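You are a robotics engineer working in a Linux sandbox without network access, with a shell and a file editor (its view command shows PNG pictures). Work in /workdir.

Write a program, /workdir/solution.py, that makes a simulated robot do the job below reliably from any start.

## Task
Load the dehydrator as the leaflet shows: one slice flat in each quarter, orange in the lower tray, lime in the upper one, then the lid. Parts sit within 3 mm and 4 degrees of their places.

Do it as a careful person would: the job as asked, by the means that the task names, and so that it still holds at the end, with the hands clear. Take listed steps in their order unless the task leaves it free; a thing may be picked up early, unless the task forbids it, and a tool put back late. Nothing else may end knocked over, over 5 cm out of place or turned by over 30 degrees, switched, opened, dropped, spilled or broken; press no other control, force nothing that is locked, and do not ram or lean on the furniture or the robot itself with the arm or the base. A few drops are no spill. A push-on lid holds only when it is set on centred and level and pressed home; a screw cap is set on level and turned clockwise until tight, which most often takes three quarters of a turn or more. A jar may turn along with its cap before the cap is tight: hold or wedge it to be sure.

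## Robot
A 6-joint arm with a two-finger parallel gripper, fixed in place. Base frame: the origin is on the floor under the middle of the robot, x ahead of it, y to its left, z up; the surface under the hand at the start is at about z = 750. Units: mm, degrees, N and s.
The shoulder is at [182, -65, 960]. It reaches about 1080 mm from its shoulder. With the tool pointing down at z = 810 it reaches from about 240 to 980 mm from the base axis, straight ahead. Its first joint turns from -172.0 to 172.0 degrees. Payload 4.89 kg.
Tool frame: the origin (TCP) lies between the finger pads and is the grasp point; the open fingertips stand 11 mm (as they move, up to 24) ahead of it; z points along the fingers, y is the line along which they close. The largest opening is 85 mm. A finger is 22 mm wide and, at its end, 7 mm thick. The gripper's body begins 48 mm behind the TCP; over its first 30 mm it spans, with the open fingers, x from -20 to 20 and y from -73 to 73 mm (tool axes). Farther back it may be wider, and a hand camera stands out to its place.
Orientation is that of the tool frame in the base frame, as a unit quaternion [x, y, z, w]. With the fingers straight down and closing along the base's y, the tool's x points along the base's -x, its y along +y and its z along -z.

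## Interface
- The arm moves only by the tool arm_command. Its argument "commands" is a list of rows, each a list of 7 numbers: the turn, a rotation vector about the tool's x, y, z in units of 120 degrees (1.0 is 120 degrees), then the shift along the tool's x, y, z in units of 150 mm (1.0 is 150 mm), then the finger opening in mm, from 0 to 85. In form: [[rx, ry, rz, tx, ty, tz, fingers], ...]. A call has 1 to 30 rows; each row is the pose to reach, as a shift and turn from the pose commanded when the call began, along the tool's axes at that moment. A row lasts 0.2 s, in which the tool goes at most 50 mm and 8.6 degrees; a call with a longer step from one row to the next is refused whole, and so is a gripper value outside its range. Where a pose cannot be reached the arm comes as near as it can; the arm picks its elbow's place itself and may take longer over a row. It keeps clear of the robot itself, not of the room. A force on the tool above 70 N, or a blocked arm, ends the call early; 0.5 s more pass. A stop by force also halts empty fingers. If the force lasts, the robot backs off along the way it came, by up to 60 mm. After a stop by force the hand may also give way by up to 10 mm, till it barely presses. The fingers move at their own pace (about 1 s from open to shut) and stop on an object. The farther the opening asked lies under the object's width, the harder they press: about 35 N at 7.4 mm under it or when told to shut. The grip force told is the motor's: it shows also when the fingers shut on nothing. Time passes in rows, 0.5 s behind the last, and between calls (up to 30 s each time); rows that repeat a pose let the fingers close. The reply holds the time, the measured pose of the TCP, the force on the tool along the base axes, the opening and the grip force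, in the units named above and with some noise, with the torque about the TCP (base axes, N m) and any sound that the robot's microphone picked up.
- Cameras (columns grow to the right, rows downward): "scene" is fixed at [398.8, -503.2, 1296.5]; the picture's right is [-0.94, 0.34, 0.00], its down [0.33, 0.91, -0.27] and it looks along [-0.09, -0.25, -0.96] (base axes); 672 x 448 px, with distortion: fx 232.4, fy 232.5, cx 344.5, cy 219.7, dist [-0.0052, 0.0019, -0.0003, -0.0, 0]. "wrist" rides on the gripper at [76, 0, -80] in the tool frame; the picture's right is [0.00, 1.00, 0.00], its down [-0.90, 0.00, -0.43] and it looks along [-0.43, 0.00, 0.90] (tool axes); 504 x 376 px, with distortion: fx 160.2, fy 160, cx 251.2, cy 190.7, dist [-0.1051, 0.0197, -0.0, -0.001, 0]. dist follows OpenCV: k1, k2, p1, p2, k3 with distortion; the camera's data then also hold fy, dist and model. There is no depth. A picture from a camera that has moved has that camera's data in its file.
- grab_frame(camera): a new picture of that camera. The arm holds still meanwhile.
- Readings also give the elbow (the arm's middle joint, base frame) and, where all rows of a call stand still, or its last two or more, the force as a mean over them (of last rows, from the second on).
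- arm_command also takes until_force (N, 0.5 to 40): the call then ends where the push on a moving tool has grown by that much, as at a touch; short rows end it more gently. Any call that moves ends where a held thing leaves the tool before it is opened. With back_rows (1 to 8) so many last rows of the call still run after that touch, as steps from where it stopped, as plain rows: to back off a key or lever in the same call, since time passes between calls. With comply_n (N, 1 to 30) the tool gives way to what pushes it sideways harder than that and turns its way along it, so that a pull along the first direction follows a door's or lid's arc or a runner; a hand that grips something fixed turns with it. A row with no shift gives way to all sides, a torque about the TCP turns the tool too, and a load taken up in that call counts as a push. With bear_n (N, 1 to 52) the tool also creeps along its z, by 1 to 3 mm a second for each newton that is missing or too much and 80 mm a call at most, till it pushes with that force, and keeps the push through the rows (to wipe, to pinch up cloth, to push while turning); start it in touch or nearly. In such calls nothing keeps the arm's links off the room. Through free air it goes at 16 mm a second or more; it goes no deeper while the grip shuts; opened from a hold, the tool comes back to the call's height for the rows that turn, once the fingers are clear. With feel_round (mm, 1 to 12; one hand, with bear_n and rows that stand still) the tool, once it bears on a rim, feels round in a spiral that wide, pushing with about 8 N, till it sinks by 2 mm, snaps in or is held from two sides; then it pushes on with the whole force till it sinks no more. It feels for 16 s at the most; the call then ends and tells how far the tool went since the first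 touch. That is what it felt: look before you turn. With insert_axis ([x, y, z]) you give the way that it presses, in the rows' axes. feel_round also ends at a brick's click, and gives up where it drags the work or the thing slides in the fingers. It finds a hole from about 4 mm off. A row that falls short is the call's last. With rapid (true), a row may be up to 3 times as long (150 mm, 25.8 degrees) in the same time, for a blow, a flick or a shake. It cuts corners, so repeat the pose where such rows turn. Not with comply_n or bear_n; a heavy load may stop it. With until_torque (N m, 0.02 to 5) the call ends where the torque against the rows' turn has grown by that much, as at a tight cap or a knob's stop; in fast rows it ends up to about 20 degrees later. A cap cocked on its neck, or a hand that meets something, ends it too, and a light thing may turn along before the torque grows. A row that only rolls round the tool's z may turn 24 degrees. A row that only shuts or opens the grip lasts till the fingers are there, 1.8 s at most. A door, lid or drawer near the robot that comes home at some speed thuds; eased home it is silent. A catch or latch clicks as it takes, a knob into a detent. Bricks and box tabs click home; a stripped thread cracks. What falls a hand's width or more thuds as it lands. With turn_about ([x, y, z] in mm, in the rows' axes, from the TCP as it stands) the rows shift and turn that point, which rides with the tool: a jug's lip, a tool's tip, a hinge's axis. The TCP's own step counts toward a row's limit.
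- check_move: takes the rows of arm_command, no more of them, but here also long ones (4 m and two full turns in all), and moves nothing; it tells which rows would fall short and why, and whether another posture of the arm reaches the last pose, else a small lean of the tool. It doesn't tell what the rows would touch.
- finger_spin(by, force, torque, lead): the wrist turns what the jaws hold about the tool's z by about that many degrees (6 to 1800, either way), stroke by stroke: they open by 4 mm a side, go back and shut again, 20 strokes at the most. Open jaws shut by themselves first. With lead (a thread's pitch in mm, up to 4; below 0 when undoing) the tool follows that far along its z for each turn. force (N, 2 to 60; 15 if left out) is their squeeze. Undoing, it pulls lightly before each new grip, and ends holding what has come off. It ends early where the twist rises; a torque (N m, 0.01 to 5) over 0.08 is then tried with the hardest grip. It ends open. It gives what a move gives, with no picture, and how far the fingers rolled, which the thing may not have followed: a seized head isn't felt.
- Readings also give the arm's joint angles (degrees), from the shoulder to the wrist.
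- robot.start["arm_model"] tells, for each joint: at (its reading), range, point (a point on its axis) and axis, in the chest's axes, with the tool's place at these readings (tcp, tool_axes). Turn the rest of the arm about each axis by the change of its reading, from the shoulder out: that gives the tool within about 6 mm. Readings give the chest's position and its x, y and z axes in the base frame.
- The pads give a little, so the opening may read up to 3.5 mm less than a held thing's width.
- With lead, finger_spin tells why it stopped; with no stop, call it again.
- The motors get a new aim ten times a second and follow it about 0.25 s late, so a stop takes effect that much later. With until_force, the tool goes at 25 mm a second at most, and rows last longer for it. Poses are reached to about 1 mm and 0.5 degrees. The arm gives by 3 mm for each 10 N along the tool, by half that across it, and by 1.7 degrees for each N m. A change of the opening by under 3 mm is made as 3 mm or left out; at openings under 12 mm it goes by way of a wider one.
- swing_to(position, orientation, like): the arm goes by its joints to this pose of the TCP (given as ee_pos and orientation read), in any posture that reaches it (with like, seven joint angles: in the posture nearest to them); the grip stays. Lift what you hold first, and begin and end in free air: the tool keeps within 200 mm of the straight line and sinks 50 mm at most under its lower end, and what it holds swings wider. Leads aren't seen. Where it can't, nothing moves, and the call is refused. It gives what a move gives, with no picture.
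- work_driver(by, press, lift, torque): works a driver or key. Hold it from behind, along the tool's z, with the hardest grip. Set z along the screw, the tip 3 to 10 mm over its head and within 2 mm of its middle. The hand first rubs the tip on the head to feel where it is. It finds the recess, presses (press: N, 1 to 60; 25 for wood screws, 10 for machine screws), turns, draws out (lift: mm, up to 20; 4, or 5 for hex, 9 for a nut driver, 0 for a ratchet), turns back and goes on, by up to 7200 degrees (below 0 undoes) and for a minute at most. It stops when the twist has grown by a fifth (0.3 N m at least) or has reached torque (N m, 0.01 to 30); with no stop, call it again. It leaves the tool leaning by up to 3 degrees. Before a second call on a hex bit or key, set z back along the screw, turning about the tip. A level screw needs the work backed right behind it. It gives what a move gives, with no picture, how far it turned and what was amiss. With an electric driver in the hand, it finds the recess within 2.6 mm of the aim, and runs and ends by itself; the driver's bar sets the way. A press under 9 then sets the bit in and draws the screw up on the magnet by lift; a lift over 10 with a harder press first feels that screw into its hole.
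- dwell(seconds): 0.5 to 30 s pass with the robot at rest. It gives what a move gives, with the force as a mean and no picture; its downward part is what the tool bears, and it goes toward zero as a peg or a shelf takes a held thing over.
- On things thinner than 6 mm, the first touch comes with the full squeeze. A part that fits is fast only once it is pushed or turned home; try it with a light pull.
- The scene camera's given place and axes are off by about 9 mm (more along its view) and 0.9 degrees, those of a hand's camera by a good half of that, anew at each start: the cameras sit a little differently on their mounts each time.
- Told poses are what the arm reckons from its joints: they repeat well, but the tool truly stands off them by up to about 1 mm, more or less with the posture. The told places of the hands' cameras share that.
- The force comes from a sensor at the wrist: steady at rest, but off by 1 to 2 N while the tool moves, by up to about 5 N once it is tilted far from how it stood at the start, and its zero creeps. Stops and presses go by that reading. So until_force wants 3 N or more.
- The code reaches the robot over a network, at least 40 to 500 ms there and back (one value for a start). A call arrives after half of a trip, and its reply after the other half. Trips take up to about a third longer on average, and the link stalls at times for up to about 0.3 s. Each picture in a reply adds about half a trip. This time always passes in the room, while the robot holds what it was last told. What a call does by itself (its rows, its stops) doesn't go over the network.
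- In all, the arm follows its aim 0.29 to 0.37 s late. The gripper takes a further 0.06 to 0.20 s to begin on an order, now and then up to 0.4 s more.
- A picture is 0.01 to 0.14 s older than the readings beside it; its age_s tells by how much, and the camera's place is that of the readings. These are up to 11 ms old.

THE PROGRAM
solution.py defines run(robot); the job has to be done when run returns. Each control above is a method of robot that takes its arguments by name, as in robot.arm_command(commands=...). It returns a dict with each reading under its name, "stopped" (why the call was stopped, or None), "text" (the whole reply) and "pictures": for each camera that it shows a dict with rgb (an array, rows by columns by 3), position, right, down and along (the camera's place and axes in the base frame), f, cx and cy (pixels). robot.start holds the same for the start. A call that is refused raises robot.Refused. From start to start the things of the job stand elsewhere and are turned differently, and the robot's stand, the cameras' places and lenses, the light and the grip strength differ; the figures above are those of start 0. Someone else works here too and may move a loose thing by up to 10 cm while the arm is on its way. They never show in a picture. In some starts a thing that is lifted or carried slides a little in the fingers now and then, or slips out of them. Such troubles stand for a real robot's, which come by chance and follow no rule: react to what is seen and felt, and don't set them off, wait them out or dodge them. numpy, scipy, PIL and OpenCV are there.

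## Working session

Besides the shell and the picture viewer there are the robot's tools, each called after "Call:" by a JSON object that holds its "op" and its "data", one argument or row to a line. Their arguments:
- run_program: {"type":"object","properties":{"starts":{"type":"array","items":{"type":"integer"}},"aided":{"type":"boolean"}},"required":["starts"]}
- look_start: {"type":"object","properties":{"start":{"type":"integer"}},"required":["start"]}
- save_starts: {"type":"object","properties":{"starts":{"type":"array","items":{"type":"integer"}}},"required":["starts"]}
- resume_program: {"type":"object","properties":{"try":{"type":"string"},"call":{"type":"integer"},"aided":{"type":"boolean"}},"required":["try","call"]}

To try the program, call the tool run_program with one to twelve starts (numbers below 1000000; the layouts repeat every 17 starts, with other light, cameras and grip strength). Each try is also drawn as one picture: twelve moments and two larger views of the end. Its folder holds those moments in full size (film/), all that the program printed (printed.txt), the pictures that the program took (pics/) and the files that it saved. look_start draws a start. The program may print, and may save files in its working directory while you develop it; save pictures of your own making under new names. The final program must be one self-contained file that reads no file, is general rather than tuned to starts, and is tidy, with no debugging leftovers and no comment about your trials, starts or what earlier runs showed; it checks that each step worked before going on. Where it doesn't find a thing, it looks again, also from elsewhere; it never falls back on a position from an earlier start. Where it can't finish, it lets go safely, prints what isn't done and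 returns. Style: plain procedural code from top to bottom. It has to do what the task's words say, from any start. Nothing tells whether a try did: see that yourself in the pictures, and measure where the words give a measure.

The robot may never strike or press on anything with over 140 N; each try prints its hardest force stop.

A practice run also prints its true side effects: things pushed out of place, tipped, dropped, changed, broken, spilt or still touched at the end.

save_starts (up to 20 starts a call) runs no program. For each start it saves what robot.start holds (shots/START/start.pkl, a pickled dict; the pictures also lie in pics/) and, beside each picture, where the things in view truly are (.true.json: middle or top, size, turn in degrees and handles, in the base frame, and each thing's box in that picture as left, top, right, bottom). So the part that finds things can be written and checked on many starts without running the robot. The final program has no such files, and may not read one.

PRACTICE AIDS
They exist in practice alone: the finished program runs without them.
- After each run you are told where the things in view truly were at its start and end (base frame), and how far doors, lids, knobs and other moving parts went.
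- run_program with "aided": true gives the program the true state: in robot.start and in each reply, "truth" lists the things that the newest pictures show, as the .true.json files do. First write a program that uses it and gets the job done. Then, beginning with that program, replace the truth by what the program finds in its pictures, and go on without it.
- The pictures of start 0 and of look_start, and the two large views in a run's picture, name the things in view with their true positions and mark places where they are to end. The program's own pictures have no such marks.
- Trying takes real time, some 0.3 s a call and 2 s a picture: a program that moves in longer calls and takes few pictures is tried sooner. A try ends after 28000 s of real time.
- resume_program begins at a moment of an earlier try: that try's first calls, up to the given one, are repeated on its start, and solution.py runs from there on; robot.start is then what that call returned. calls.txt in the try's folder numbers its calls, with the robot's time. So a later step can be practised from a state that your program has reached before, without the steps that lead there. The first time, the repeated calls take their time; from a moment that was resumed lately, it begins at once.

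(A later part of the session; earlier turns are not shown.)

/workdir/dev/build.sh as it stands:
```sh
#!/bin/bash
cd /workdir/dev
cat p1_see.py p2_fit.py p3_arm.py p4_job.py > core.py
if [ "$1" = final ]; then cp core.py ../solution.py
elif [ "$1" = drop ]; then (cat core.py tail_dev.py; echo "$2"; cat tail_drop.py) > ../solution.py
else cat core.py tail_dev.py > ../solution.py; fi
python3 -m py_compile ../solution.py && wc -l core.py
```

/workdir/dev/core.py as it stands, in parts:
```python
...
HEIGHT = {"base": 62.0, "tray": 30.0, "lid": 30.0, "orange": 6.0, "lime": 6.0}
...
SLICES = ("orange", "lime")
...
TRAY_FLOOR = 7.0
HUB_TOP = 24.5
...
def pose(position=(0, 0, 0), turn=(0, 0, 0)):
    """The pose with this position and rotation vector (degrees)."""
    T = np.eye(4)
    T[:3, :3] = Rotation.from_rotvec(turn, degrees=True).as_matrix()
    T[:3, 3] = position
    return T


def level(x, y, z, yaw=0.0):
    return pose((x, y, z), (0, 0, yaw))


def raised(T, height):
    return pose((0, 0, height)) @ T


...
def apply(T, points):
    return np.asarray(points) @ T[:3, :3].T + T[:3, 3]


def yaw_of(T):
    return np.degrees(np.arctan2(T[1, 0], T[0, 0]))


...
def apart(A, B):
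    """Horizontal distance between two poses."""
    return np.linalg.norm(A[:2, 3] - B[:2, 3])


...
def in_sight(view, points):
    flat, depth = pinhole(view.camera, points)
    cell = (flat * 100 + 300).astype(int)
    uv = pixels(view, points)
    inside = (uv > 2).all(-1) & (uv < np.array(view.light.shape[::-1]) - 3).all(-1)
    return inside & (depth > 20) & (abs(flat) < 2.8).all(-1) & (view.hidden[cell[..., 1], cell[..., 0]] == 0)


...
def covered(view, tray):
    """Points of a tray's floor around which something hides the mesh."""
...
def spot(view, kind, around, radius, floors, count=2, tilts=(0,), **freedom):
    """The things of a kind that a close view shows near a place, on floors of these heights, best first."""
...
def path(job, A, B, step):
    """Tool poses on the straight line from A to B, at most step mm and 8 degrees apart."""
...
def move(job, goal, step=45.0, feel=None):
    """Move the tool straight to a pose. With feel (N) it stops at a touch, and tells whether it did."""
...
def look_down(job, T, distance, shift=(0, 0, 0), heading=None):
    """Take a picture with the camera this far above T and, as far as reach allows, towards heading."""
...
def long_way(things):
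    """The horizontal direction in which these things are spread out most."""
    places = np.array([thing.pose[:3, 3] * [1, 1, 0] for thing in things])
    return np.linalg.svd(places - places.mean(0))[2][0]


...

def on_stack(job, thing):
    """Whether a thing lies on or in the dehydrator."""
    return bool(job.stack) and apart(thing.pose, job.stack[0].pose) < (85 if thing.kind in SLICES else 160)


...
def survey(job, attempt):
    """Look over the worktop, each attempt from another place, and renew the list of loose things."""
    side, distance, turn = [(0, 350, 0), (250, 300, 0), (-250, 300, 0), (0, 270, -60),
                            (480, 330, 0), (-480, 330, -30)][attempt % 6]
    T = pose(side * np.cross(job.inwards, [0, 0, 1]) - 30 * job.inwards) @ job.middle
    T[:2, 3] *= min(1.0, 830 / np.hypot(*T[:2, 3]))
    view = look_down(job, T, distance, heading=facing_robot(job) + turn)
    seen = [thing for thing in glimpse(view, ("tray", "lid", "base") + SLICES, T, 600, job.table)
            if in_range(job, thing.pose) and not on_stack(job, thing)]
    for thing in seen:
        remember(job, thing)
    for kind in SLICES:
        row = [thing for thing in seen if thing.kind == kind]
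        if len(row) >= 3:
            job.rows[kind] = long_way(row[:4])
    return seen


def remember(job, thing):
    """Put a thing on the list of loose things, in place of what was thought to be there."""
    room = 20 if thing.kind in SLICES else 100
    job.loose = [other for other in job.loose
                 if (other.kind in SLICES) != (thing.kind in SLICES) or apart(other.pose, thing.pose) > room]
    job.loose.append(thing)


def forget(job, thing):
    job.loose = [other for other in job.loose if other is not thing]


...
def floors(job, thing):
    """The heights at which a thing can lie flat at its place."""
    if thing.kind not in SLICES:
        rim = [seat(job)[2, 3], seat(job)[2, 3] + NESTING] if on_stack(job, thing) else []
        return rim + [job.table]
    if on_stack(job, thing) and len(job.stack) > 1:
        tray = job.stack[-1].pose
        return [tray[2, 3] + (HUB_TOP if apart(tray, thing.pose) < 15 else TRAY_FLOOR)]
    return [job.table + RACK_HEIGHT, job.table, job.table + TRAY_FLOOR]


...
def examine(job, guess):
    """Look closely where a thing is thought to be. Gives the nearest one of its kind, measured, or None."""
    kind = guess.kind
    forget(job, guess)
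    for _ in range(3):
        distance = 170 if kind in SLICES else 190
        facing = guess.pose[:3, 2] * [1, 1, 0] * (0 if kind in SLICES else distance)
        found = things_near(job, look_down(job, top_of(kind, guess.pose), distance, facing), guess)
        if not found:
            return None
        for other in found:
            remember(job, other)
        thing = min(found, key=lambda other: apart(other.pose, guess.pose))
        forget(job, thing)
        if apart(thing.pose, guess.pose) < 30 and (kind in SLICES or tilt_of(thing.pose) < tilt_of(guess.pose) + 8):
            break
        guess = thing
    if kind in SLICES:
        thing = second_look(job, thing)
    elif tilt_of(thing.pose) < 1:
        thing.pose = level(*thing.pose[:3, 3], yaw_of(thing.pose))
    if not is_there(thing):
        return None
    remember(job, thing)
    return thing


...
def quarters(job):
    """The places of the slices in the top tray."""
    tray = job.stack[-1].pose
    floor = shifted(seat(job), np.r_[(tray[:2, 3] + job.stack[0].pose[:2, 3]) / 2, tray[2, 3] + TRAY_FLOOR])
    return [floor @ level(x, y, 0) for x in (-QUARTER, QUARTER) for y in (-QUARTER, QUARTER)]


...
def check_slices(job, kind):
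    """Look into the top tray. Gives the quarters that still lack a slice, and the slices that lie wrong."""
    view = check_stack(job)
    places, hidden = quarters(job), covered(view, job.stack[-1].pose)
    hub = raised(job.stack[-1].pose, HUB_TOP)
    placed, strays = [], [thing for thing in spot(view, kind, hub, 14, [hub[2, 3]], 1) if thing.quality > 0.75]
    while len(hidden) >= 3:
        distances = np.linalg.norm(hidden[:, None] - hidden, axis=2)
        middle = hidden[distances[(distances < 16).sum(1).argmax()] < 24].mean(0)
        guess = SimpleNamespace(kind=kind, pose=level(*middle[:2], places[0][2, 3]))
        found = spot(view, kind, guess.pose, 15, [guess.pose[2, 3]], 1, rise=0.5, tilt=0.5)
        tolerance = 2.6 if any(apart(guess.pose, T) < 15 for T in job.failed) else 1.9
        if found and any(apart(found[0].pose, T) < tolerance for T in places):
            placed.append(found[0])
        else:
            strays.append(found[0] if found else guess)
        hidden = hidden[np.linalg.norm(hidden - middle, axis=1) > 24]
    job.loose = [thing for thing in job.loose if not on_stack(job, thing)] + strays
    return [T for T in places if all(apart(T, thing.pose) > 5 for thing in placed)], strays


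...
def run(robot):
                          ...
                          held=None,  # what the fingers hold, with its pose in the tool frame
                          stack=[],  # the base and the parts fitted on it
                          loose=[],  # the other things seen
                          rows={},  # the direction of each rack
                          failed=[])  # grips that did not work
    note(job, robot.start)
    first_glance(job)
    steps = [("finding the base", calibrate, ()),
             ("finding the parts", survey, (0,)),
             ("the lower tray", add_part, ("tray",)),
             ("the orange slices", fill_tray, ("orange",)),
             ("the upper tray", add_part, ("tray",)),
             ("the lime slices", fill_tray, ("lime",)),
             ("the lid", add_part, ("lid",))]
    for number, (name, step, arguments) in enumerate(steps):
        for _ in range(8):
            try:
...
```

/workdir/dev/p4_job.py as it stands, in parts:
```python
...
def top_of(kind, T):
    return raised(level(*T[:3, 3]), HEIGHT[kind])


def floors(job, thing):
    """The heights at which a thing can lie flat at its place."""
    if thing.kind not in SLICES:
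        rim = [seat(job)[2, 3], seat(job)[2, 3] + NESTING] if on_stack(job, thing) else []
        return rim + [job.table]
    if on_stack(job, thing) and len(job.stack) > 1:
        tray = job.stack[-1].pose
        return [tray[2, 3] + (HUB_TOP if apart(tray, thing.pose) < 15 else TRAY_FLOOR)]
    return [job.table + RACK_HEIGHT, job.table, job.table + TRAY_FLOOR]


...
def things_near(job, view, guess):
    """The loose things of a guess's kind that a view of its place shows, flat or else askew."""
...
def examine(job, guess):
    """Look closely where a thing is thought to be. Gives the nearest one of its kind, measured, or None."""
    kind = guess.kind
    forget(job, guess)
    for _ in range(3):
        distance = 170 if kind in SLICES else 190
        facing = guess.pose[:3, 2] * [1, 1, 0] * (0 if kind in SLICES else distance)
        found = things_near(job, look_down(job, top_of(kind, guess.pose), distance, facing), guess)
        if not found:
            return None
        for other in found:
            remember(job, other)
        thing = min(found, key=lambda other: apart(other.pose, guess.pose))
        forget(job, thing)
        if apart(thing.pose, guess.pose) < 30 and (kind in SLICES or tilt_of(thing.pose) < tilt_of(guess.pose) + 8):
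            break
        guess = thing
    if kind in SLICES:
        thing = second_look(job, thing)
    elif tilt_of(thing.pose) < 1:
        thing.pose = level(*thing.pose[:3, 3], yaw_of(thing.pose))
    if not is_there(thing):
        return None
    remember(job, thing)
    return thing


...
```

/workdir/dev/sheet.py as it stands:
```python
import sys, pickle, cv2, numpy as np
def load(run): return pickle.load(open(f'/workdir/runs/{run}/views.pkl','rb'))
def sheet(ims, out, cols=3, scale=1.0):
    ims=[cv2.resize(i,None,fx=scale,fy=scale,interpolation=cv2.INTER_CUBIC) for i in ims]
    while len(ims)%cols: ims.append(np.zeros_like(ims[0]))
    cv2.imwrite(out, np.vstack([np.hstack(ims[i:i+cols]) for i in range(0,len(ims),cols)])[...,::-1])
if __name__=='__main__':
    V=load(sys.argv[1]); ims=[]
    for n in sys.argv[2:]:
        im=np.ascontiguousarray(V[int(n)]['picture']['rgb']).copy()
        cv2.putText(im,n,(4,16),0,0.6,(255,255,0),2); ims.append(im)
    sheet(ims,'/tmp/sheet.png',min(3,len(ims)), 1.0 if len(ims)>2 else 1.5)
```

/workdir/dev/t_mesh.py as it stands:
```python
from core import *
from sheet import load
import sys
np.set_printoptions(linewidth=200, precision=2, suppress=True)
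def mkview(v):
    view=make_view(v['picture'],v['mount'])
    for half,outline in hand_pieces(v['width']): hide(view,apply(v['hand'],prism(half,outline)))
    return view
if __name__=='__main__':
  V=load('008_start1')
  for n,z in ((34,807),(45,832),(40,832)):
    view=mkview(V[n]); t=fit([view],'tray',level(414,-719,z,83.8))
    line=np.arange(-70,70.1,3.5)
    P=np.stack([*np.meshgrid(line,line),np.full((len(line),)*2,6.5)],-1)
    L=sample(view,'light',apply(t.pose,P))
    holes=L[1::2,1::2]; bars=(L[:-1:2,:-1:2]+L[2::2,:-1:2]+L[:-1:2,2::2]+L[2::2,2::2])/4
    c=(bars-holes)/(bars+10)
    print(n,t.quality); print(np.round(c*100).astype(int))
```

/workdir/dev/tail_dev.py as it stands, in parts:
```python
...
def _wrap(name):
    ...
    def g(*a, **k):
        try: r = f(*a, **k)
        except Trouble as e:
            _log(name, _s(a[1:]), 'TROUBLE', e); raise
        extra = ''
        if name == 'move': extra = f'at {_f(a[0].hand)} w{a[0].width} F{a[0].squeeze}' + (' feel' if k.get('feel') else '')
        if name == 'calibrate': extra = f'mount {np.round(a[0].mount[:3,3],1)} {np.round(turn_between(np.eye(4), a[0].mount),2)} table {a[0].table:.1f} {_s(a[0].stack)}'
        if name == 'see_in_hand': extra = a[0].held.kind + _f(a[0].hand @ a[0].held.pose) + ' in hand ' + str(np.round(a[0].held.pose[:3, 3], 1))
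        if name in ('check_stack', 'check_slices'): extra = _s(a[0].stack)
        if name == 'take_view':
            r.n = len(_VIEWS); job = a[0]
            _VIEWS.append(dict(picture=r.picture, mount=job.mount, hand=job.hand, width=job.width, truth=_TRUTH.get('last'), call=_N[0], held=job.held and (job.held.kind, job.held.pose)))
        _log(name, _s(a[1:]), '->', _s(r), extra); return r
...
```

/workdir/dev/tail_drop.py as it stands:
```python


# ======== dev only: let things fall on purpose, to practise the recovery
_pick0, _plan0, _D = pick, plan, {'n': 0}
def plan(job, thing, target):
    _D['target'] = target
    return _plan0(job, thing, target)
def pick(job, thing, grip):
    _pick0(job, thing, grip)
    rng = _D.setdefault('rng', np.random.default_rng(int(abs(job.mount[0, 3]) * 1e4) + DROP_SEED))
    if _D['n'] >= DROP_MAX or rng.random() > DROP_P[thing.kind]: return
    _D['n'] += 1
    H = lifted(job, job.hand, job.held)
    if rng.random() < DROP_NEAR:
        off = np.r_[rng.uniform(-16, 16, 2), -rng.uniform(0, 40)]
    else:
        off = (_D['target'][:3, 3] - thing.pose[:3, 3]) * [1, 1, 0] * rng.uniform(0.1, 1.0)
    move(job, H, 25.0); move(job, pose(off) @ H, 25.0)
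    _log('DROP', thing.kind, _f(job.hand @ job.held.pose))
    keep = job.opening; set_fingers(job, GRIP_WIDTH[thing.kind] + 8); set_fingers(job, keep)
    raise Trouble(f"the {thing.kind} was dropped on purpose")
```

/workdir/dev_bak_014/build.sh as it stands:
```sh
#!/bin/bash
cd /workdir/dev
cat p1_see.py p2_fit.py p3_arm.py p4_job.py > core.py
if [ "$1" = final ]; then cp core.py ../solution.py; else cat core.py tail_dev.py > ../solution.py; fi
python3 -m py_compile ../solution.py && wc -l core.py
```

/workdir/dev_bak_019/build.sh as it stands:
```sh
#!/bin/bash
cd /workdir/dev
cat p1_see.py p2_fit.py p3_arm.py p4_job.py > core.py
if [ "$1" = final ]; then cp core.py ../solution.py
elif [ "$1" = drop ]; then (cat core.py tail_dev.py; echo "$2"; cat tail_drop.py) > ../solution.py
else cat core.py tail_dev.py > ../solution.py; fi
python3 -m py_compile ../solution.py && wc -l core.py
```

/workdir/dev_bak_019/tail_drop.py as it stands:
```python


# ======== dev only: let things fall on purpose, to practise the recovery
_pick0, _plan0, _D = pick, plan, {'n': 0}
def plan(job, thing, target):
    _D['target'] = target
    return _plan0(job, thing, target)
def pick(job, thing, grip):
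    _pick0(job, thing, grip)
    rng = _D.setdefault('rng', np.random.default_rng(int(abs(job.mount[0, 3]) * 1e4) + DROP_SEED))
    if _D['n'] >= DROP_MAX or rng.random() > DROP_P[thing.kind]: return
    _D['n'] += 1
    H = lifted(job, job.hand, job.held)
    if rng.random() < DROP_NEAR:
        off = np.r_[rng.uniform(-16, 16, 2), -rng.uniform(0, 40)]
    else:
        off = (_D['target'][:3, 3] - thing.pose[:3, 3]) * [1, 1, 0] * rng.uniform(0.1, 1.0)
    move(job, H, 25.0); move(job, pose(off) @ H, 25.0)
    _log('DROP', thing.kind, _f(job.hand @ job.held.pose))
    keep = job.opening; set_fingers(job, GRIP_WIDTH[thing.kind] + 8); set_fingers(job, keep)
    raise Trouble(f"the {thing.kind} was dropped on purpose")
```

View /tmp/sheet.png

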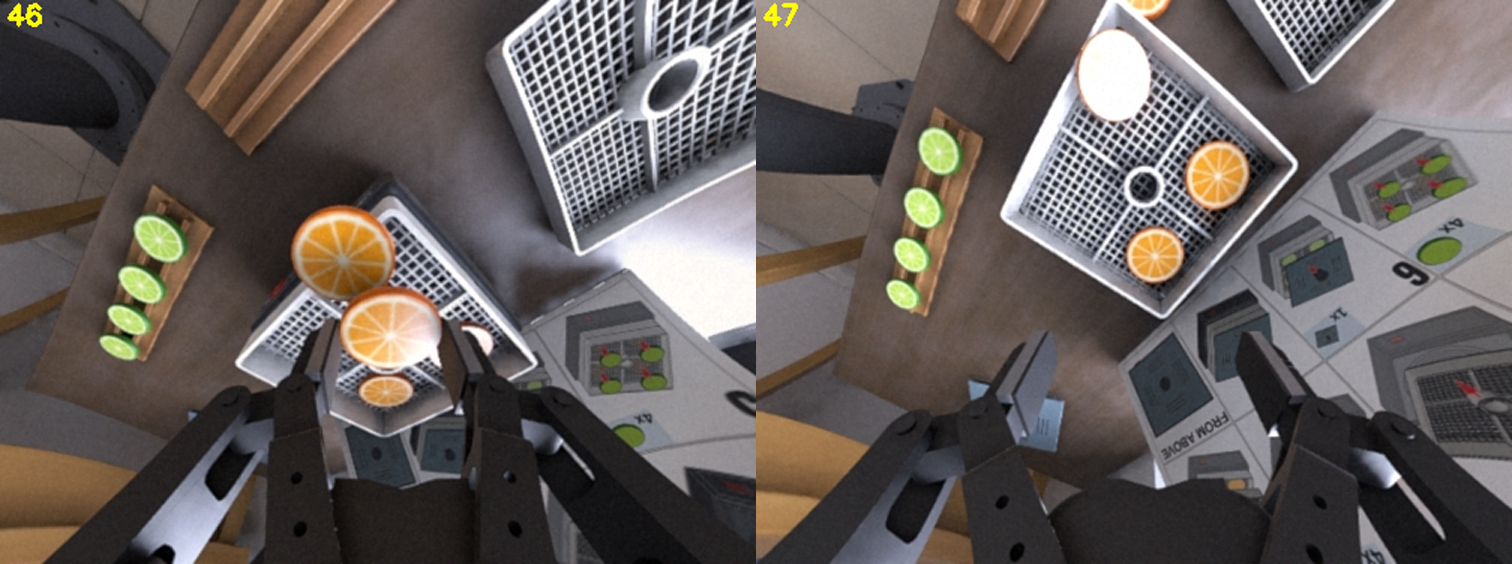

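```bash
cd /workdir/dev; python3 - <<'E'
def sub(f,a,b):
    s=open(f).read(); assert s.count(a)==1,(f,a,s.count(a)); open(f,'w').write(s.replace(a,b))
sub('p4_job.py','''def on_stack(job, thing):
    """Whether a thing lies on or in the dehydrator."""
    return bool(job.stack) and apart(thing.pose, job.stack[0].pose) < (85 if thing.kind in SLICES else 160)
''','''def off_axis(job, thing):
    """How far a thing lies from the dehydrator's axis, towards the nearest of its four sides."""
    return abs(apply(np.linalg.inv(job.stack[0].pose), thing.pose[:3, 3])[:2]).max()


def on_stack(job, thing):
    """Whether a thing lies on or in the dehydrator."""
    if not job.stack:
        return False
    return off_axis(job, thing) < 88 if thing.kind in SLICES else apart(thing.pose, job.stack[0].pose) < 160
''')
sub('p4_job.py','''        tray = job.stack[-1].pose
        return [tray[2, 3] + (HUB_TOP if apart(tray, thing.pose) < 15 else TRAY_FLOOR)]
''','''        perch = [HUB_TOP] if off_axis(job, thing) < 15 else [HEIGHT["tray"]] if off_axis(job, thing) > 56 else []
        return [job.stack[-1].pose[2, 3] + z for z in perch + [TRAY_FLOOR]]
''')
sub('p4_job.py','''    hub = raised(job.stack[-1].pose, HUB_TOP)
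    placed, strays = [], [thing for thing in spot(view, kind, hub, 14, [hub[2, 3]], 1) if thing.quality > 0.75]
''','''    perched = spot(view, kind, tray, 95, tray[2, 3] + np.array([HUB_TOP, HEIGHT["tray"]]), 6)
    placed, strays = [], [thing for thing in perched if thing.quality > 0.75 and on_stack(job, thing)]
''')
sub('p4_job.py','''    places, hidden = quarters(job), covered(view, job.stack[-1].pose)
''','''    tray = job.stack[-1].pose
    places, hidden = quarters(job), covered(view, tray)
''')
sub('p4_job.py','''        if not found:
            return None
        for other in found:
''','''        job.loose = [other for other in job.loose if other.kind != kind or apart(other.pose, guess.pose) > 75]
        if not found:
            return None
        for other in found:
''')
sub('p4_job.py','''    kind = guess.kind
    forget(job, guess)
    for _ in range(3):
''','''    kind = guess.kind
    forget(job, guess)
    for _ in range(3):
''')
sub('p4_job.py','''            job.rows[kind] = long_way(row[:4])
    return seen
''','''            job.rows[kind] = long_way(row[:4])


def find_parts(job):
    """Look round until all loose things have been seen, so that the hand can keep clear of them."""
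    for attempt in range(3):
        survey(job, attempt)
        kinds = [thing.kind for thing in job.loose]
        if kinds.count("tray") >= 2 and "lid" in kinds and sum(kind in SLICES for kind in kinds) >= 8:
            return
''')
sub('p4_job.py','("finding the parts", survey, (0,)),','("finding the parts", find_parts, ()),')
E
sed -i "s/if name == 'calibrate':/if name == 'survey': extra = _s(a[0].loose)\n        if name == 'calibrate':/" tail_dev.py
./build.sh; cat > t_hub.py <<'E'
from core import *
from sheet import load
from t_mesh import mkview
import sys,glob,os,re,time
qs=[]; t0=time.time()
for f in sorted(sum([glob.glob('/workdir/runs/%s*'%r) for r in sys.argv[1:]],[])):
    if not os.path.exists(f+'/views.pkl'): continue
    V=load(os.path.basename(f)); L=open(f+'/log.txt').read().split('\n'); last=None
    for l in L:
        m=re.search(r'check_stack \[\] -> view(\d+) .*tray\(([-\d.]+),([-\d.]+),([-\d.]+) y([-\d.]+)[^)]*\)q[\d.]+\]$',l)
        if m: last=m
        m2=re.search(r'check_slices \[(\w+)\] ->',l)
        if m2 and last:
            v=V[int(last[1])]; view=mkview(v); T=level(*map(float,last.groups()[1:])); kind=m2[1]
            found=spot(view,kind,T,95,T[2,3]+np.array([HUB_TOP,30]),6)
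            qs.append(max([t.quality for t in found]+[0]))
            high=[(t['centre'],t.get('tilt')) for t in v['truth'] if kind in t['name'] and t['centre'][2]>T[2,3]+16]
            got=[(np.round(apply(np.linalg.inv(T),t.pose[:3,3])).tolist(),round(float(t.quality),2)) for t in found if t.quality>0.66]
            if got or high: print(os.path.basename(f),last[1],kind,got,'TRUE',[(np.round(apply(np.linalg.inv(T),c)).tolist(),t) for c,t in high])
print(len(qs),np.quantile(qs,[.5,.9,.99],axis=0),(time.time()-t0)/len(qs))
E
python3 t_hub.py 015 016 018 020 022 023 | cut -c1-200
```

```text
1206 core.py
015_start18 38 orange [([38.0, -39.0, 24.0], 0.73)] TRUE []
015_start18 50 lime [([-37.0, -38.0, 24.0], 0.96)] TRUE []
015_start18 56 lime [([-37.0, -38.0, 24.0], 1.0), ([-38.0, 37.0, 24.0], 0.88)] TRUE []
015_start18 62 lime [([-37.0, -38.0, 24.0], 1.0), ([-37.0, 36.0, 24.0], 0.9)] TRUE []
015_start18 69 lime [([-37.0, -38.0, 24.0], 0.96), ([-38.0, 37.0, 24.0], 0.88), ([38.0, -38.0, 24.0], 0.88), ([37.0, 37.0, 24.0], 0.75)] TRUE []
015_start21 56 lime [([38.0, -39.0, 24.0], 0.85), ([-38.0, -38.0, 24.0], 0.81)] TRUE []
015_start21 62 lime [([-38.0, -37.0, 24.0], 0.9), ([39.0, -38.0, 24.0], 0.75)] TRUE []
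015_start21 68 lime [([-37.0, -37.0, 24.0], 0.92), ([39.0, -38.0, 24.0], 0.81)] TRUE []
015_start24 29 orange [([38.0, -38.0, 24.0], 0.94)] TRUE []
015_start24 42 orange [([38.0, -37.0, 24.0], 0.92), ([38.0, 39.0, 24.0], 0.83)] TRUE []
015_start24 48 orange [([38.0, -37.0, 24.0], 0.94), ([37.0, 38.0, 24.0], 0.79)] TRUE []
015_start24 61 lime [([38.0, -38.0, 24.0], 0.98)] TRUE []
015_start24 67 lime [([38.0, -38.0, 24.0], 0.98), ([-37.0, -38.0, 24.0], 0.98)] TRUE []
015_start24 73 lime [([-37.0, -38.0, 24.0], 0.98), ([38.0, -39.0, 24.0], 0.96), ([38.0, 37.0, 24.0], 0.81)] TRUE []
015_start24 79 lime [([39.0, -37.0, 24.0], 1.0), ([-37.0, -37.0, 24.0], 1.0), ([-36.0, 38.0, 24.0], 0.96), ([38.0, 38.0, 24.0], 0.92)] TRUE []
015_start29 20 orange [([39.0, -36.0, 24.0], 0.9)] TRUE []
015_start29 38 orange [([-36.0, -39.0, 24.0], 0.85)] TRUE []
015_start29 50 lime [([39.0, -39.0, 24.0], 0.79)] TRUE []
015_start29 56 lime [([-37.0, -39.0, 24.0], 0.92), ([39.0, -39.0, 24.0], 0.79)] TRUE []
015_start29 62 lime [([-37.0, -39.0, 24.0], 0.9), ([39.0, -39.0, 24.0], 0.85)] TRUE []
015_start29 68 lime [([38.0, 36.0, 24.0], 0.88), ([-37.0, -39.0, 24.0], 0.85), ([-37.0, 37.0, 24.0], 0.85), ([39.0, -39.0, 24.0], 0.81)] TRUE []
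015_start30 39 orange [([39.0, -37.0, 24.0], 0.98), ([-37.0, -37.0, 24.0], 0.96)] TRUE []
015_start30 57 lime [([-37.0, -39.0, 24.0], 0.96), ([38.0, -38.0, 24.0], 0.92)] TRUE []
015_start30 63 lime [([-37.0, -39.0, 24.0], 0.96), ([38.0, -38.0, 24.0], 0.94)] TRUE []
015_start30 69 lime [([-37.0, -39.0, 24.0], 0.96), ([38.0, -38.0, 24.0], 0.96)] TRUE []
015_start31 52 lime [([-37.0, -39.0, 24.0], 0.92)] TRUE []
015_start31 58 lime [([-37.0, -39.0, 24.0], 0.9), ([-38.0, 37.0, 24.0], 0.9)] TRUE []
015_start31 64 lime [([-37.0, -39.0, 24.0], 0.92)] TRUE []
015_start31 71 lime [([-37.0, -39.0, 24.0], 0.96)] TRUE []
016_start3 56 orange [([-36.0, -39.0, 24.0], 0.98), ([-37.0, 36.0, 24.0], 0.96)] TRUE []
016_start3 75 lime [([-37.0, -38.0, 24.0], 0.9)] TRUE []
016_start3 81 lime [([-37.0, -38.0, 24.0], 0.98), ([-37.0, 36.0, 24.0], 0.98)] TRUE []
016_start3 87 lime [([-38.0, 36.0, 24.0], 0.96), ([-37.0, -38.0, 24.0], 0.94)] TRUE []
016_start3 93 lime [([-38.0, 36.0, 24.0], 0.96), ([-37.0, -38.0, 24.0], 0.94)] TRUE []
016_start32 35 orange [([39.0, -37.0, 24.0], 0.79)] TRUE []
016_start32 39 orange [([-36.0, -38.0, 24.0], 0.92), ([39.0, -37.0, 24.0], 0.83)] TRUE []
016_start32 45 orange [([-37.0, -39.0, 24.0], 0.92)] TRUE []
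016_start32 51 orange [([-37.0, -39.0, 24.0], 0.9)] TRUE []
016_start32 66 lime [([38.0, -40.0, 24.0], 0.81)] TRUE []
016_start32 72 lime [([-37.0, -38.0, 24.0], 0.9), ([38.0, -39.0, 24.0], 0.81)] TRUE []
016_start32 78 lime [([-37.0, -38.0, 24.0], 0.85), ([38.0, -39.0, 24.0], 0.83)] TRUE []
016_start32 84 lime [([-37.0, -38.0, 24.0], 0.81), ([38.0, -39.0, 24.0], 0.79), ([38.0, 37.0, 24.0], 0.71)] TRUE []
016_start33 67 lime [([-37.0, -37.0, 24.0], 1.0)] TRUE []
016_start33 76 lime [([-37.0, -37.0, 24.0], 0.94), ([39.0, -37.0, 24.0], 0.85)] TRUE []
016_start33 88 lime [([-37.0, -37.0, 24.0], 0.96)] TRUE []
016_start33 92 lime [([-37.0, -37.0, 24.0], 0.96)] TRUE []
016_start34 29 orange [([37.0, -37.0, 24.0], 1.0)] TRUE []
016_start34 91 lime [([-36.0, -38.0, 24.0], 0.94)] TRUE []
016_start35 26 orange [([-36.0, -38.0, 24.0], 0.88)] TRUE []
016_start35 30 orange [([-37.0, -38.0, 24.0], 0.92)] TRUE []
016_start35 34 orange [([-36.0, -37.0, 24.0], 0.94)] TRUE []
016_start35 46 orange [([-36.0, -38.0, 24.0], 0.92), ([38.0, -38.0, 24.0], 0.81)] TRUE []
016_start35 54 orange [([-36.0, -38.0, 24.0], 0.96)] TRUE []
016_start35 58 orange [([-37.0, -38.0, 24.0], 0.94), ([38.0, -39.0, 24.0], 0.79), ([-38.0, 36.0, 24.0], 0.67)] TRUE []
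016_start36 88 lime [([-38.0, -38.0, 24.0], 0.94)] TRUE []
016_start36 94 lime [([38.0, 35.0, 24.0], 0.73)] TRUE []
016_start36 101 lime [([-38.0, -39.0, 24.0], 0.96)] TRUE []
018_start0 27 orange [([38.0, -37.0, 24.0], 0.98)] TRUE []
018_start0 31 orange [([39.0, -37.0, 24.0], 0.96)] TRUE []
018_start0 35 orange [([39.0, -37.0, 24.0], 0.98)] TRUE []
018_start0 46 orange [([38.0, -37.0, 24.0], 1.0)] TRUE []
018_start0 52 orange [([38.0, -37.0, 24.0], 1.0), ([-37.0, -37.0, 24.0], 0.92)] TRUE []
018_start0 58 orange [([36.0, -37.0, 24.0], 1.0)] TRUE []
018_start0 70 lime [([38.0, -38.0, 24.0], 0.9)] TRUE []
018_start0 76 lime [([-37.0, -38.0, 24.0], 1.0), ([38.0, -38.0, 24.0], 0.9)] TRUE []
018_start0 82 lime [([-37.0, -38.0, 24.0], 0.98), ([38.0, -38.0, 24.0], 0.88)] TRUE []
018_start0 88 lime [([-37.0, -38.0, 24.0], 0.98), ([38.0, -38.0, 24.0], 0.9)] TRUE []
018_start35 20 orange [([-37.0, -38.0, 24.0], 0.9)] TRUE []
018_start35 26 orange [([-37.0, -38.0, 24.0], 0.9)] TRUE []
018_start35 32 orange [([-37.0, -38.0, 24.0], 0.92), ([-37.0, 37.0, 24.0], 0.9)] TRUE []
018_start35 36 orange [([-38.0, -38.0, 24.0], 0.92), ([37.0, -38.0, 24.0], 0.85)] TRUE []
018_start35 41 orange [([-37.0, -38.0, 24.0], 0.88), ([-37.0, 37.0, 24.0], 0.81)] TRUE []
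018_start35 45 orange [([-37.0, -38.0, 24.0], 0.96), ([38.0, -38.0, 24.0], 0.81)] TRUE []
018_start35 53 orange [([-37.0, -38.0, 24.0], 1.0)] TRUE []
018_start35 57 orange [([-37.0, -38.0, 24.0], 1.0)] TRUE []
018_start35 61 orange [([-37.0, -38.0, 24.0], 1.0), ([38.0, -38.0, 24.0], 0.9)] TRUE []
018_start7 60 lime [([-7.0, 8.0, 24.0], 0.94)] TRUE [([-9.0, 7.0, 27.0], 0)]
018_start7 66 lime [([-7.0, 8.0, 25.0], 0.92)] TRUE [([-9.0, 7.0, 27.0], 0)]
018_start7 72 lime [([-7.0, 9.0, 24.0], 0.98)] TRUE [([-8.0, 8.0, 27.0], 0)]
018_start7 78 lime [([-7.0, 8.0, 25.0], 0.92)] TRUE [([-8.0, 7.0, 27.0], 0)]
018_start7 86 lime [([-7.0, 8.0, 30.0], 0.79)] TRUE [([-8.0, 7.0, 27.0], 0)]
018_start7 94 lime [([-7.0, 8.0, 25.0], 0.79)] TRUE [([-8.0, 7.0, 27.0], 0)]
018_start7 102 lime [([-7.0, 8.0, 25.0], 0.83)] TRUE [([-7.0, 7.0, 27.0], 0)]
018_start7 110 lime [([37.0, 38.0, 24.0], 0.85), ([-7.0, 8.0, 30.0], 0.79)] TRUE [([-8.0, 7.0, 27.0], 0)]
018_start7 118 lime [([37.0, -36.0, 24.0], 0.98), ([37.0, 39.0, 24.0], 0.88), ([-7.0, 8.0, 25.0], 0.81)] TRUE [([-8.0, 7.0, 27.0], 0)]
018_start7 126 lime [([-7.0, 8.0, 30.0], 0.79)] TRUE [([-8.0, 7.0, 27.0], 0)]
020_start10 47 orange [([37.0, 36.0, 24.0], 0.73)] TRUE []
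020_start16 57 lime [([37.0, -38.0, 24.0], 0.85)] TRUE []
020_start16 63 lime [([38.0, -39.0, 24.0], 0.79), ([-37.0, -39.0, 24.0], 0.75)] TRUE []
020_start16 69 lime [([38.0, -39.0, 24.0], 0.69)] TRUE []
020_start16 75 lime [([-37.0, -39.0, 24.0], 0.75), ([38.0, -39.0, 24.0], 0.75)] TRUE []
020_start35 20 orange [([-36.0, -37.0, 24.0], 0.88)] TRUE []
020_start35 30 orange [([-36.0, -37.0, 24.0], 1.0)] TRUE []
020_start35 36 orange [([-36.0, -37.0, 24.0], 0.92)] TRUE []
020_start35 40 orange [([-36.0, -36.0, 24.0], 0.94), ([38.0, -37.0, 24.0], 0.94)] TRUE []
020_start35 44 orange [([-37.0, -35.0, 24.0], 0.94), ([38.0, -37.0, 24.0], 0.9)] TRUE []
020_start35 57 orange [([-37.0, -38.0, 24.0], 0.98)] TRUE []
020_start35 69 lime [([-38.0, -38.0, 24.0], 0.98)] TRUE []
020_start35 75 lime [([-38.0, -38.0, 24.0], 1.0)] TRUE []
020_start35 81 lime [([-37.0, -38.0, 24.0], 1.0), ([-37.0, 37.0, 24.0], 0.98), ([38.0, -38.0, 24.0], 0.88)] TRUE []
020_start35 87 lime [([-37.0, -38.0, 24.0], 0.98), ([-37.0, 37.0, 24.0], 0.94), ([38.0, -38.0, 24.0], 0.73), ([38.0, 38.0, 24.0], 0.71)] TRUE []
022_start43 73 lime [([-36.0, 39.0, 24.0], 0.77)] TRUE []
022_start44 58 lime [([-36.0, -38.0, 24.0], 0.9)] TRUE []
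022_start44 64 lime [([-36.0, -38.0, 24.0], 0.85), ([38.0, -38.0, 24.0], 0.85), ([38.0, 36.0, 24.0], 0.85)] TRUE []
022_start44 70 lime [([-36.0, -38.0, 24.0], 0.92), ([39.0, -38.0, 24.0], 0.9), ([-37.0, 38.0, 24.0], 0.73)] TRUE []
022_start45 54 lime [([-36.0, -39.0, 24.0], 1.0)] TRUE []
022_start45 60 lime [([-36.0, 36.0, 24.0], 1.0), ([-36.0, -39.0, 24.0], 1.0)] TRUE []
022_start45 68 lime [([-36.0, 36.0, 24.0], 1.0), ([-36.0, -39.0, 24.0], 0.98)] TRUE []
022_start45 74 lime [([-36.0, 36.0, 24.0], 1.0), ([-36.0, -39.0, 24.0], 1.0)] TRUE []
022_start46 39 orange [([38.0, -38.0, 24.0], 0.98)] TRUE []
022_start46 51 lime [([38.0, -39.0, 24.0], 0.88)] TRUE []
022_start46 57 lime [([-36.0, -39.0, 24.0], 0.88), ([38.0, -39.0, 24.0], 0.83)] TRUE []
022_start46 63 lime [([-36.0, -39.0, 24.0], 0.9), ([38.0, -39.0, 24.0], 0.81)] TRUE []
022_start46 69 lime [([-36.0, -39.0, 24.0], 0.94), ([38.0, -39.0, 24.0], 0.83)] TRUE []
022_start47 50 lime [([38.0, -39.0, 24.0], 0.88)] TRUE []
022_start47 56 lime [([-37.0, -39.0, 24.0], 0.83), ([38.0, -39.0, 24.0], 0.77)] TRUE []
022_start47 62 lime [([-37.0, -39.0, 24.0], 0.94), ([38.0, -39.0, 24.0], 0.77)] TRUE []
022_start47 68 lime [([-37.0, -39.0, 24.0], 0.92), ([38.0, -39.0, 24.0], 0.79)] TRUE []
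022_start48 20 orange [([-36.0, -38.0, 24.0], 0.9)] TRUE []
022_start48 53 lime [([-37.0, -38.0, 24.0], 0.71)] TRUE []
022_start48 59 lime [([-37.0, 37.0, 24.0], 0.77), ([-37.0, -38.0, 24.0], 0.73)] TRUE []
022_start48 65 lime [([-37.0, 37.0, 24.0], 0.83), ([-37.0, -38.0, 24.0], 0.67)] TRUE []
022_start48 71 lime [([-37.0, 37.0, 24.0], 0.9)] TRUE []
023_start50 32 orange [([47.0, 81.0, 25.0], 0.81)] TRUE [([46.0, 79.0, 33.0], 0)]
023_start50 38 orange [([47.0, 81.0, 25.0], 0.92)] TRUE [([46.0, 79.0, 33.0], 0)]
023_start50 42 orange [([47.0, 81.0, 25.0], 0.83)] TRUE [([46.0, 78.0, 33.0], 0)]
023_start50 47 orange [] TRUE [([46.0, 56.0, 22.0], 29)]
023_start51 28 orange [([38.0, -36.0, 24.0], 0.85)] TRUE []
023_start51 32 orange [([38.0, -36.0, 24.0], 0.9)] TRUE []
023_start51 44 orange [([-37.0, -36.0, 24.0], 0.96), ([38.0, -36.0, 24.0], 0.85)] TRUE []
023_start51 47 orange [([-37.0, -36.0, 24.0], 0.9)] TRUE []
023_start51 50 orange [([-37.0, -36.0, 24.0], 0.94), ([38.0, -36.0, 24.0], 0.9)] TRUE []
023_start51 53 orange [([-37.0, -36.0, 24.0], 0.96)] TRUE []
023_start51 56 orange [([38.0, -36.0, 24.0], 0.9), ([-37.0, -36.0, 24.0], 0.9)] TRUE []
023_start52 32 orange [([-37.0, -39.0, 24.0], 0.96), ([22.0, -33.0, 24.0], 0.79)] TRUE []
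023_start52 38 orange [([-36.0, -38.0, 24.0], 0.94), ([38.0, -39.0, 24.0], 0.79)] TRUE []
023_start52 45 orange [([-37.0, -38.0, 24.0], 0.96), ([-36.0, 37.0, 24.0], 0.94), ([38.0, -39.0, 24.0], 0.75)] TRUE []
023_start52 52 orange [([-36.0, 37.0, 24.0], 0.98), ([-37.0, -38.0, 24.0], 0.92)] TRUE []
023_start52 62 lime [] TRUE [([-29.0, -19.0, 19.0], 24)]
023_start52 69 lime [([-39.0, -39.0, 24.0], 0.92)] TRUE []
023_start52 75 lime [([-39.0, 37.0, 24.0], 1.0), ([-39.0, -39.0, 24.0], 0.96)] TRUE []
023_start52 81 lime [([-37.0, -39.0, 24.0], 0.96), ([-37.0, 37.0, 24.0], 0.96), ([40.0, -39.0, 24.0], 0.75)] TRUE []
023_start52 88 lime [([-37.0, -39.0, 24.0], 0.92), ([-37.0, 37.0, 24.0], 0.88), ([39.0, 37.0, 24.0], 0.77), ([40.0, -39.0, 24.0], 0.71)] TRUE []
023_start53 24 orange [([38.0, -36.0, 24.0], 0.83)] TRUE []
023_start53 36 orange [([38.0, -37.0, 24.0], 0.83), ([-34.0, -15.0, 24.0], 0.69)] TRUE []
023_start53 40 orange [([38.0, -37.0, 24.0], 0.88), ([-34.0, -13.0, 24.0], 0.67)] TRUE []
023_start53 46 orange [([-37.0, -38.0, 24.0], 0.88)] TRUE []
023_start53 53 orange [([38.0, -37.0, 24.0], 0.98), ([-37.0, -38.0, 24.0], 0.9)] TRUE []
023_start53 60 orange [([37.0, -36.0, 24.0], 0.92), ([-38.0, -37.0, 24.0], 0.85), ([36.0, 38.0, 24.0], 0.69)] TRUE []
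023_start53 72 lime [([38.0, -38.0, 24.0], 0.81)] TRUE []
023_start53 79 lime [([38.0, -39.0, 24.0], 0.9), ([-38.0, -38.0, 24.0], 0.81)] TRUE []
023_start53 85 lime [([38.0, -39.0, 24.0], 0.94), ([-38.0, -38.0, 24.0], 0.79)] TRUE []
023_start53 91 lime [([38.0, -38.0, 24.0], 0.92), ([-38.0, -38.0, 24.0], 0.83), ([-38.0, 38.0, 24.0], 0.73)] TRUE []
023_start54 26 orange [([-37.0, -39.0, 24.0], 0.88)] TRUE []
023_start54 33 orange [([-37.0, -39.0, 24.0], 0.92)] TRUE []
023_start54 43 orange [([-37.0, -38.0, 24.0], 0.98), ([-37.0, 37.0, 24.0], 0.94)] TRUE []
023_start54 55 lime [([-37.0, -39.0, 24.0], 0.79)] TRUE []
023_start54 59 lime [([-37.0, -39.0, 24.0], 0.77)] TRUE []
023_start54 63 lime [([-37.0, -39.0, 24.0], 0.79)] TRUE []
023_start54 69 lime [([-37.0, -37.0, 24.0], 0.92), ([-38.0, 39.0, 24.0], 0.81)] TRUE []
023_start54 75 lime [([-37.0, -37.0, 24.0], 0.94), ([-38.0, 39.0, 24.0], 0.85)] TRUE []
023_start54 81 lime [([-38.0, 38.0, 24.0], 0.9), ([-37.0, -39.0, 24.0], 0.85)] TRUE []
023_start55 37 orange [] TRUE [([4.0, 63.0, 25.0], 27)]
023_start55 45 orange [([-33.0, 43.0, 24.0], 0.73)] TRUE []
023_start55 93 lime [([-36.0, -38.0, 24.0], 0.96), ([39.0, -38.0, 24.0], 0.94)] TRUE []
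023_start55 99 lime [([39.0, -38.0, 24.0], 0.94), ([-36.0, -38.0, 24.0], 0.94), ([38.0, 38.0, 24.0], 0.92)] TRUE []
023_start55 105 lime [([-36.0, -37.0, 24.0], 0.98), ([38.0, -37.0, 24.0], 0.96), ([-37.0, 39.0, 24.0], 0.88)] TRUE []
023_start56 26 orange [([-37.0, -37.0, 24.0], 0.9), ([38.0, -36.0, 24.0], 0.79)] TRUE []
023_start56 30 orange [([38.0, -37.0, 24.0], 0.81)] TRUE []
023_start56 36 orange [([38.0, -36.0, 24.0], 0.88)] TRUE []
023_start56 42 orange [([-37.0, -37.0, 24.0], 0.92), ([37.0, -36.0, 24.0], 0.81)] TRUE []
023_start56 54 lime [([37.0, -38.0, 24.0], 0.73)] TRUE []
023_start56 60 lime [([-37.0, -37.0, 24.0], 0.73), ([37.0, -38.0, 24.0], 0.71)] TRUE []
023_start56 65 lime [([37.0, -38.0, 24.0], 0.79), ([-37.0, -37.0, 24.0], 0.79)] TRUE []
023_start56 69 lime [([38.0, -36.0, 24.0], 0.88), ([-37.0, -36.0, 24.0], 0.88)] TRUE []
023_start56 75 lime [([-37.0, -36.0, 24.0], 0.92), ([38.0, -37.0, 24.0], 0.81)] TRUE []
023_start56 81 lime [([37.0, -37.0, 24.0], 0.94), ([37.0, 38.0, 24.0], 0.94), ([-38.0, -36.0, 24.0], 0.88)] TRUE []
023_start57 18 orange [([-2.0, -60.0, 25.0], 0.79)] TRUE [([-2.0, -62.0, 25.0], 26)]
023_start57 25 orange [([-37.0, -38.0, 24.0], 0.77)] TRUE []
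023_start57 32 orange [([-36.0, -38.0, 24.0], 0.85)] TRUE []
023_start57 39 orange [([-36.0, -38.0, 24.0], 0.75)] TRUE []
023_start57 48 orange [([-36.0, 36.0, 24.0], 0.9), ([-36.0, -38.0, 24.0], 0.9)] TRUE []
023_start57 68 lime [([38.0, 36.0, 24.0], 0.92)] TRUE []
023_start57 75 lime [([-36.0, -39.0, 24.0], 0.92)] TRUE []
023_start57 82 lime [([-37.0, 36.0, 24.0], 0.96), ([-36.0, -38.0, 24.0], 0.88), ([38.0, 36.0, 24.0], 0.85)] TRUE []
023_start57 88 lime [([-38.0, 36.0, 24.0], 0.96), ([-36.0, -39.0, 24.0], 0.81), ([38.0, 36.0, 24.0], 0.79)] TRUE []
463 [0.   0.96 1.  ] 0.20256370344635735
```

```bash
cd /workdir/dev; python3 - <<'E'
def sub(f,a,b):
    s=open(f).read(); assert s.count(a)==1,(f,a,s.count(a)); open(f,'w').write(s.replace(a,b))
sub('p4_job.py','''        perch = [HUB_TOP] if off_axis(job, thing) < 15 else [HEIGHT["tray"]] if off_axis(job, thing) > 56 else []
        return [job.stack[-1].pose[2, 3] + z for z in perch + [TRAY_FLOOR]]
''','''        return [job.stack[-1].pose[2, 3] + z for z in perch(job, thing) + [TRAY_FLOOR]]
''')
sub('p4_job.py','''def floors(job, thing):
''','''def perch(job, thing):
    """The height of a tray's hub or rim, in a list, if a slice lies over one of them."""
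    off = off_axis(job, thing)
    return [HUB_TOP] if off < 15 else [HEIGHT["tray"]] if 58 < off < 88 else []


def floors(job, thing):
''')
sub('p4_job.py','thing.quality > 0.75 and on_stack(job, thing)]','thing.quality > 0.75 and perch(job, thing)]')
sub('p4_job.py','''        found = things_near(job, look_down(job, top_of(kind, guess.pose), distance, facing), guess)
        job.loose = [other for other in job.loose if other.kind != kind or apart(other.pose, guess.pose) > 75]
''','''        view = look_down(job, top_of(kind, guess.pose), distance, facing)
        found = things_near(job, view, guess)
        job.loose = [other for other in job.loose if other.kind != kind or apart(other.pose, guess.pose) > 75
                     or not in_sight(view, other.pose[:3, 3])]
''')
E
./build.sh; sed -i 's/for t in found if t.quality>0.66\]/for t in found if t.quality>0.6 and perch(SimpleNamespace(stack=[SimpleNamespace(pose=T)]),t)]/' t_hub.py; python3 t_hub.py 014 015 016 018 020 022 023 | grep -v 018_start7 | cut -c1-200
```

```text
1213 core.py
023_start50 32 orange [([47.0, 81.0, 25.0], 0.81)] TRUE [([46.0, 79.0, 33.0], 0)]
023_start50 38 orange [([47.0, 81.0, 25.0], 0.92)] TRUE [([46.0, 79.0, 33.0], 0)]
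023_start50 42 orange [([47.0, 81.0, 25.0], 0.83)] TRUE [([46.0, 78.0, 33.0], 0)]
023_start50 47 orange [] TRUE [([46.0, 56.0, 22.0], 29)]
023_start52 62 lime [] TRUE [([-29.0, -19.0, 19.0], 24)]
023_start55 37 orange [([5.0, 61.0, 25.0], 0.62)] TRUE [([4.0, 63.0, 25.0], 27)]
023_start57 18 orange [([-2.0, -60.0, 25.0], 0.79)] TRUE [([-2.0, -62.0, 25.0], 26)]
560 [0.   0.96 1.  ] 0.19560700271810805
```

```bash
cd /workdir/dev; python3 - <<'E'
s=open('tail_drop.py').read()
s=s.replace('''    move(job, H, 25.0); move''','''    if 'DROP_AT' in globals() and thing.kind in SLICES:
        at = DROP_AT[(_D['n'] + int(abs(job.mount[1, 3]) * 1e4)) % len(DROP_AT)]
        B = job.stack[0].pose; B = level(*B[:3, 3], (yaw_of(B) + 45) % 90 - 45)
        side = 1 if thing.kind == 'orange' else -1
        off = (apply(B, (at[0] * side, at[1], 0)) - (H @ job.held.pose)[:3, 3]) * [1, 1, 0]
    move(job, H, 25.0); move''')
open('tail_drop.py','w').write(s)
E
./build.sh drop "DROP_SEED=3; DROP_MAX=4; DROP_NEAR=0.25; DROP_P=dict(tray=0,lid=0,orange=0.4,lime=0.6); DROP_AT=[(4,3),(70,70),(112,40),(30,78),(40,115),(-3,-6),(100,100),(62,62)]"
```

```text
1213 core.py
```

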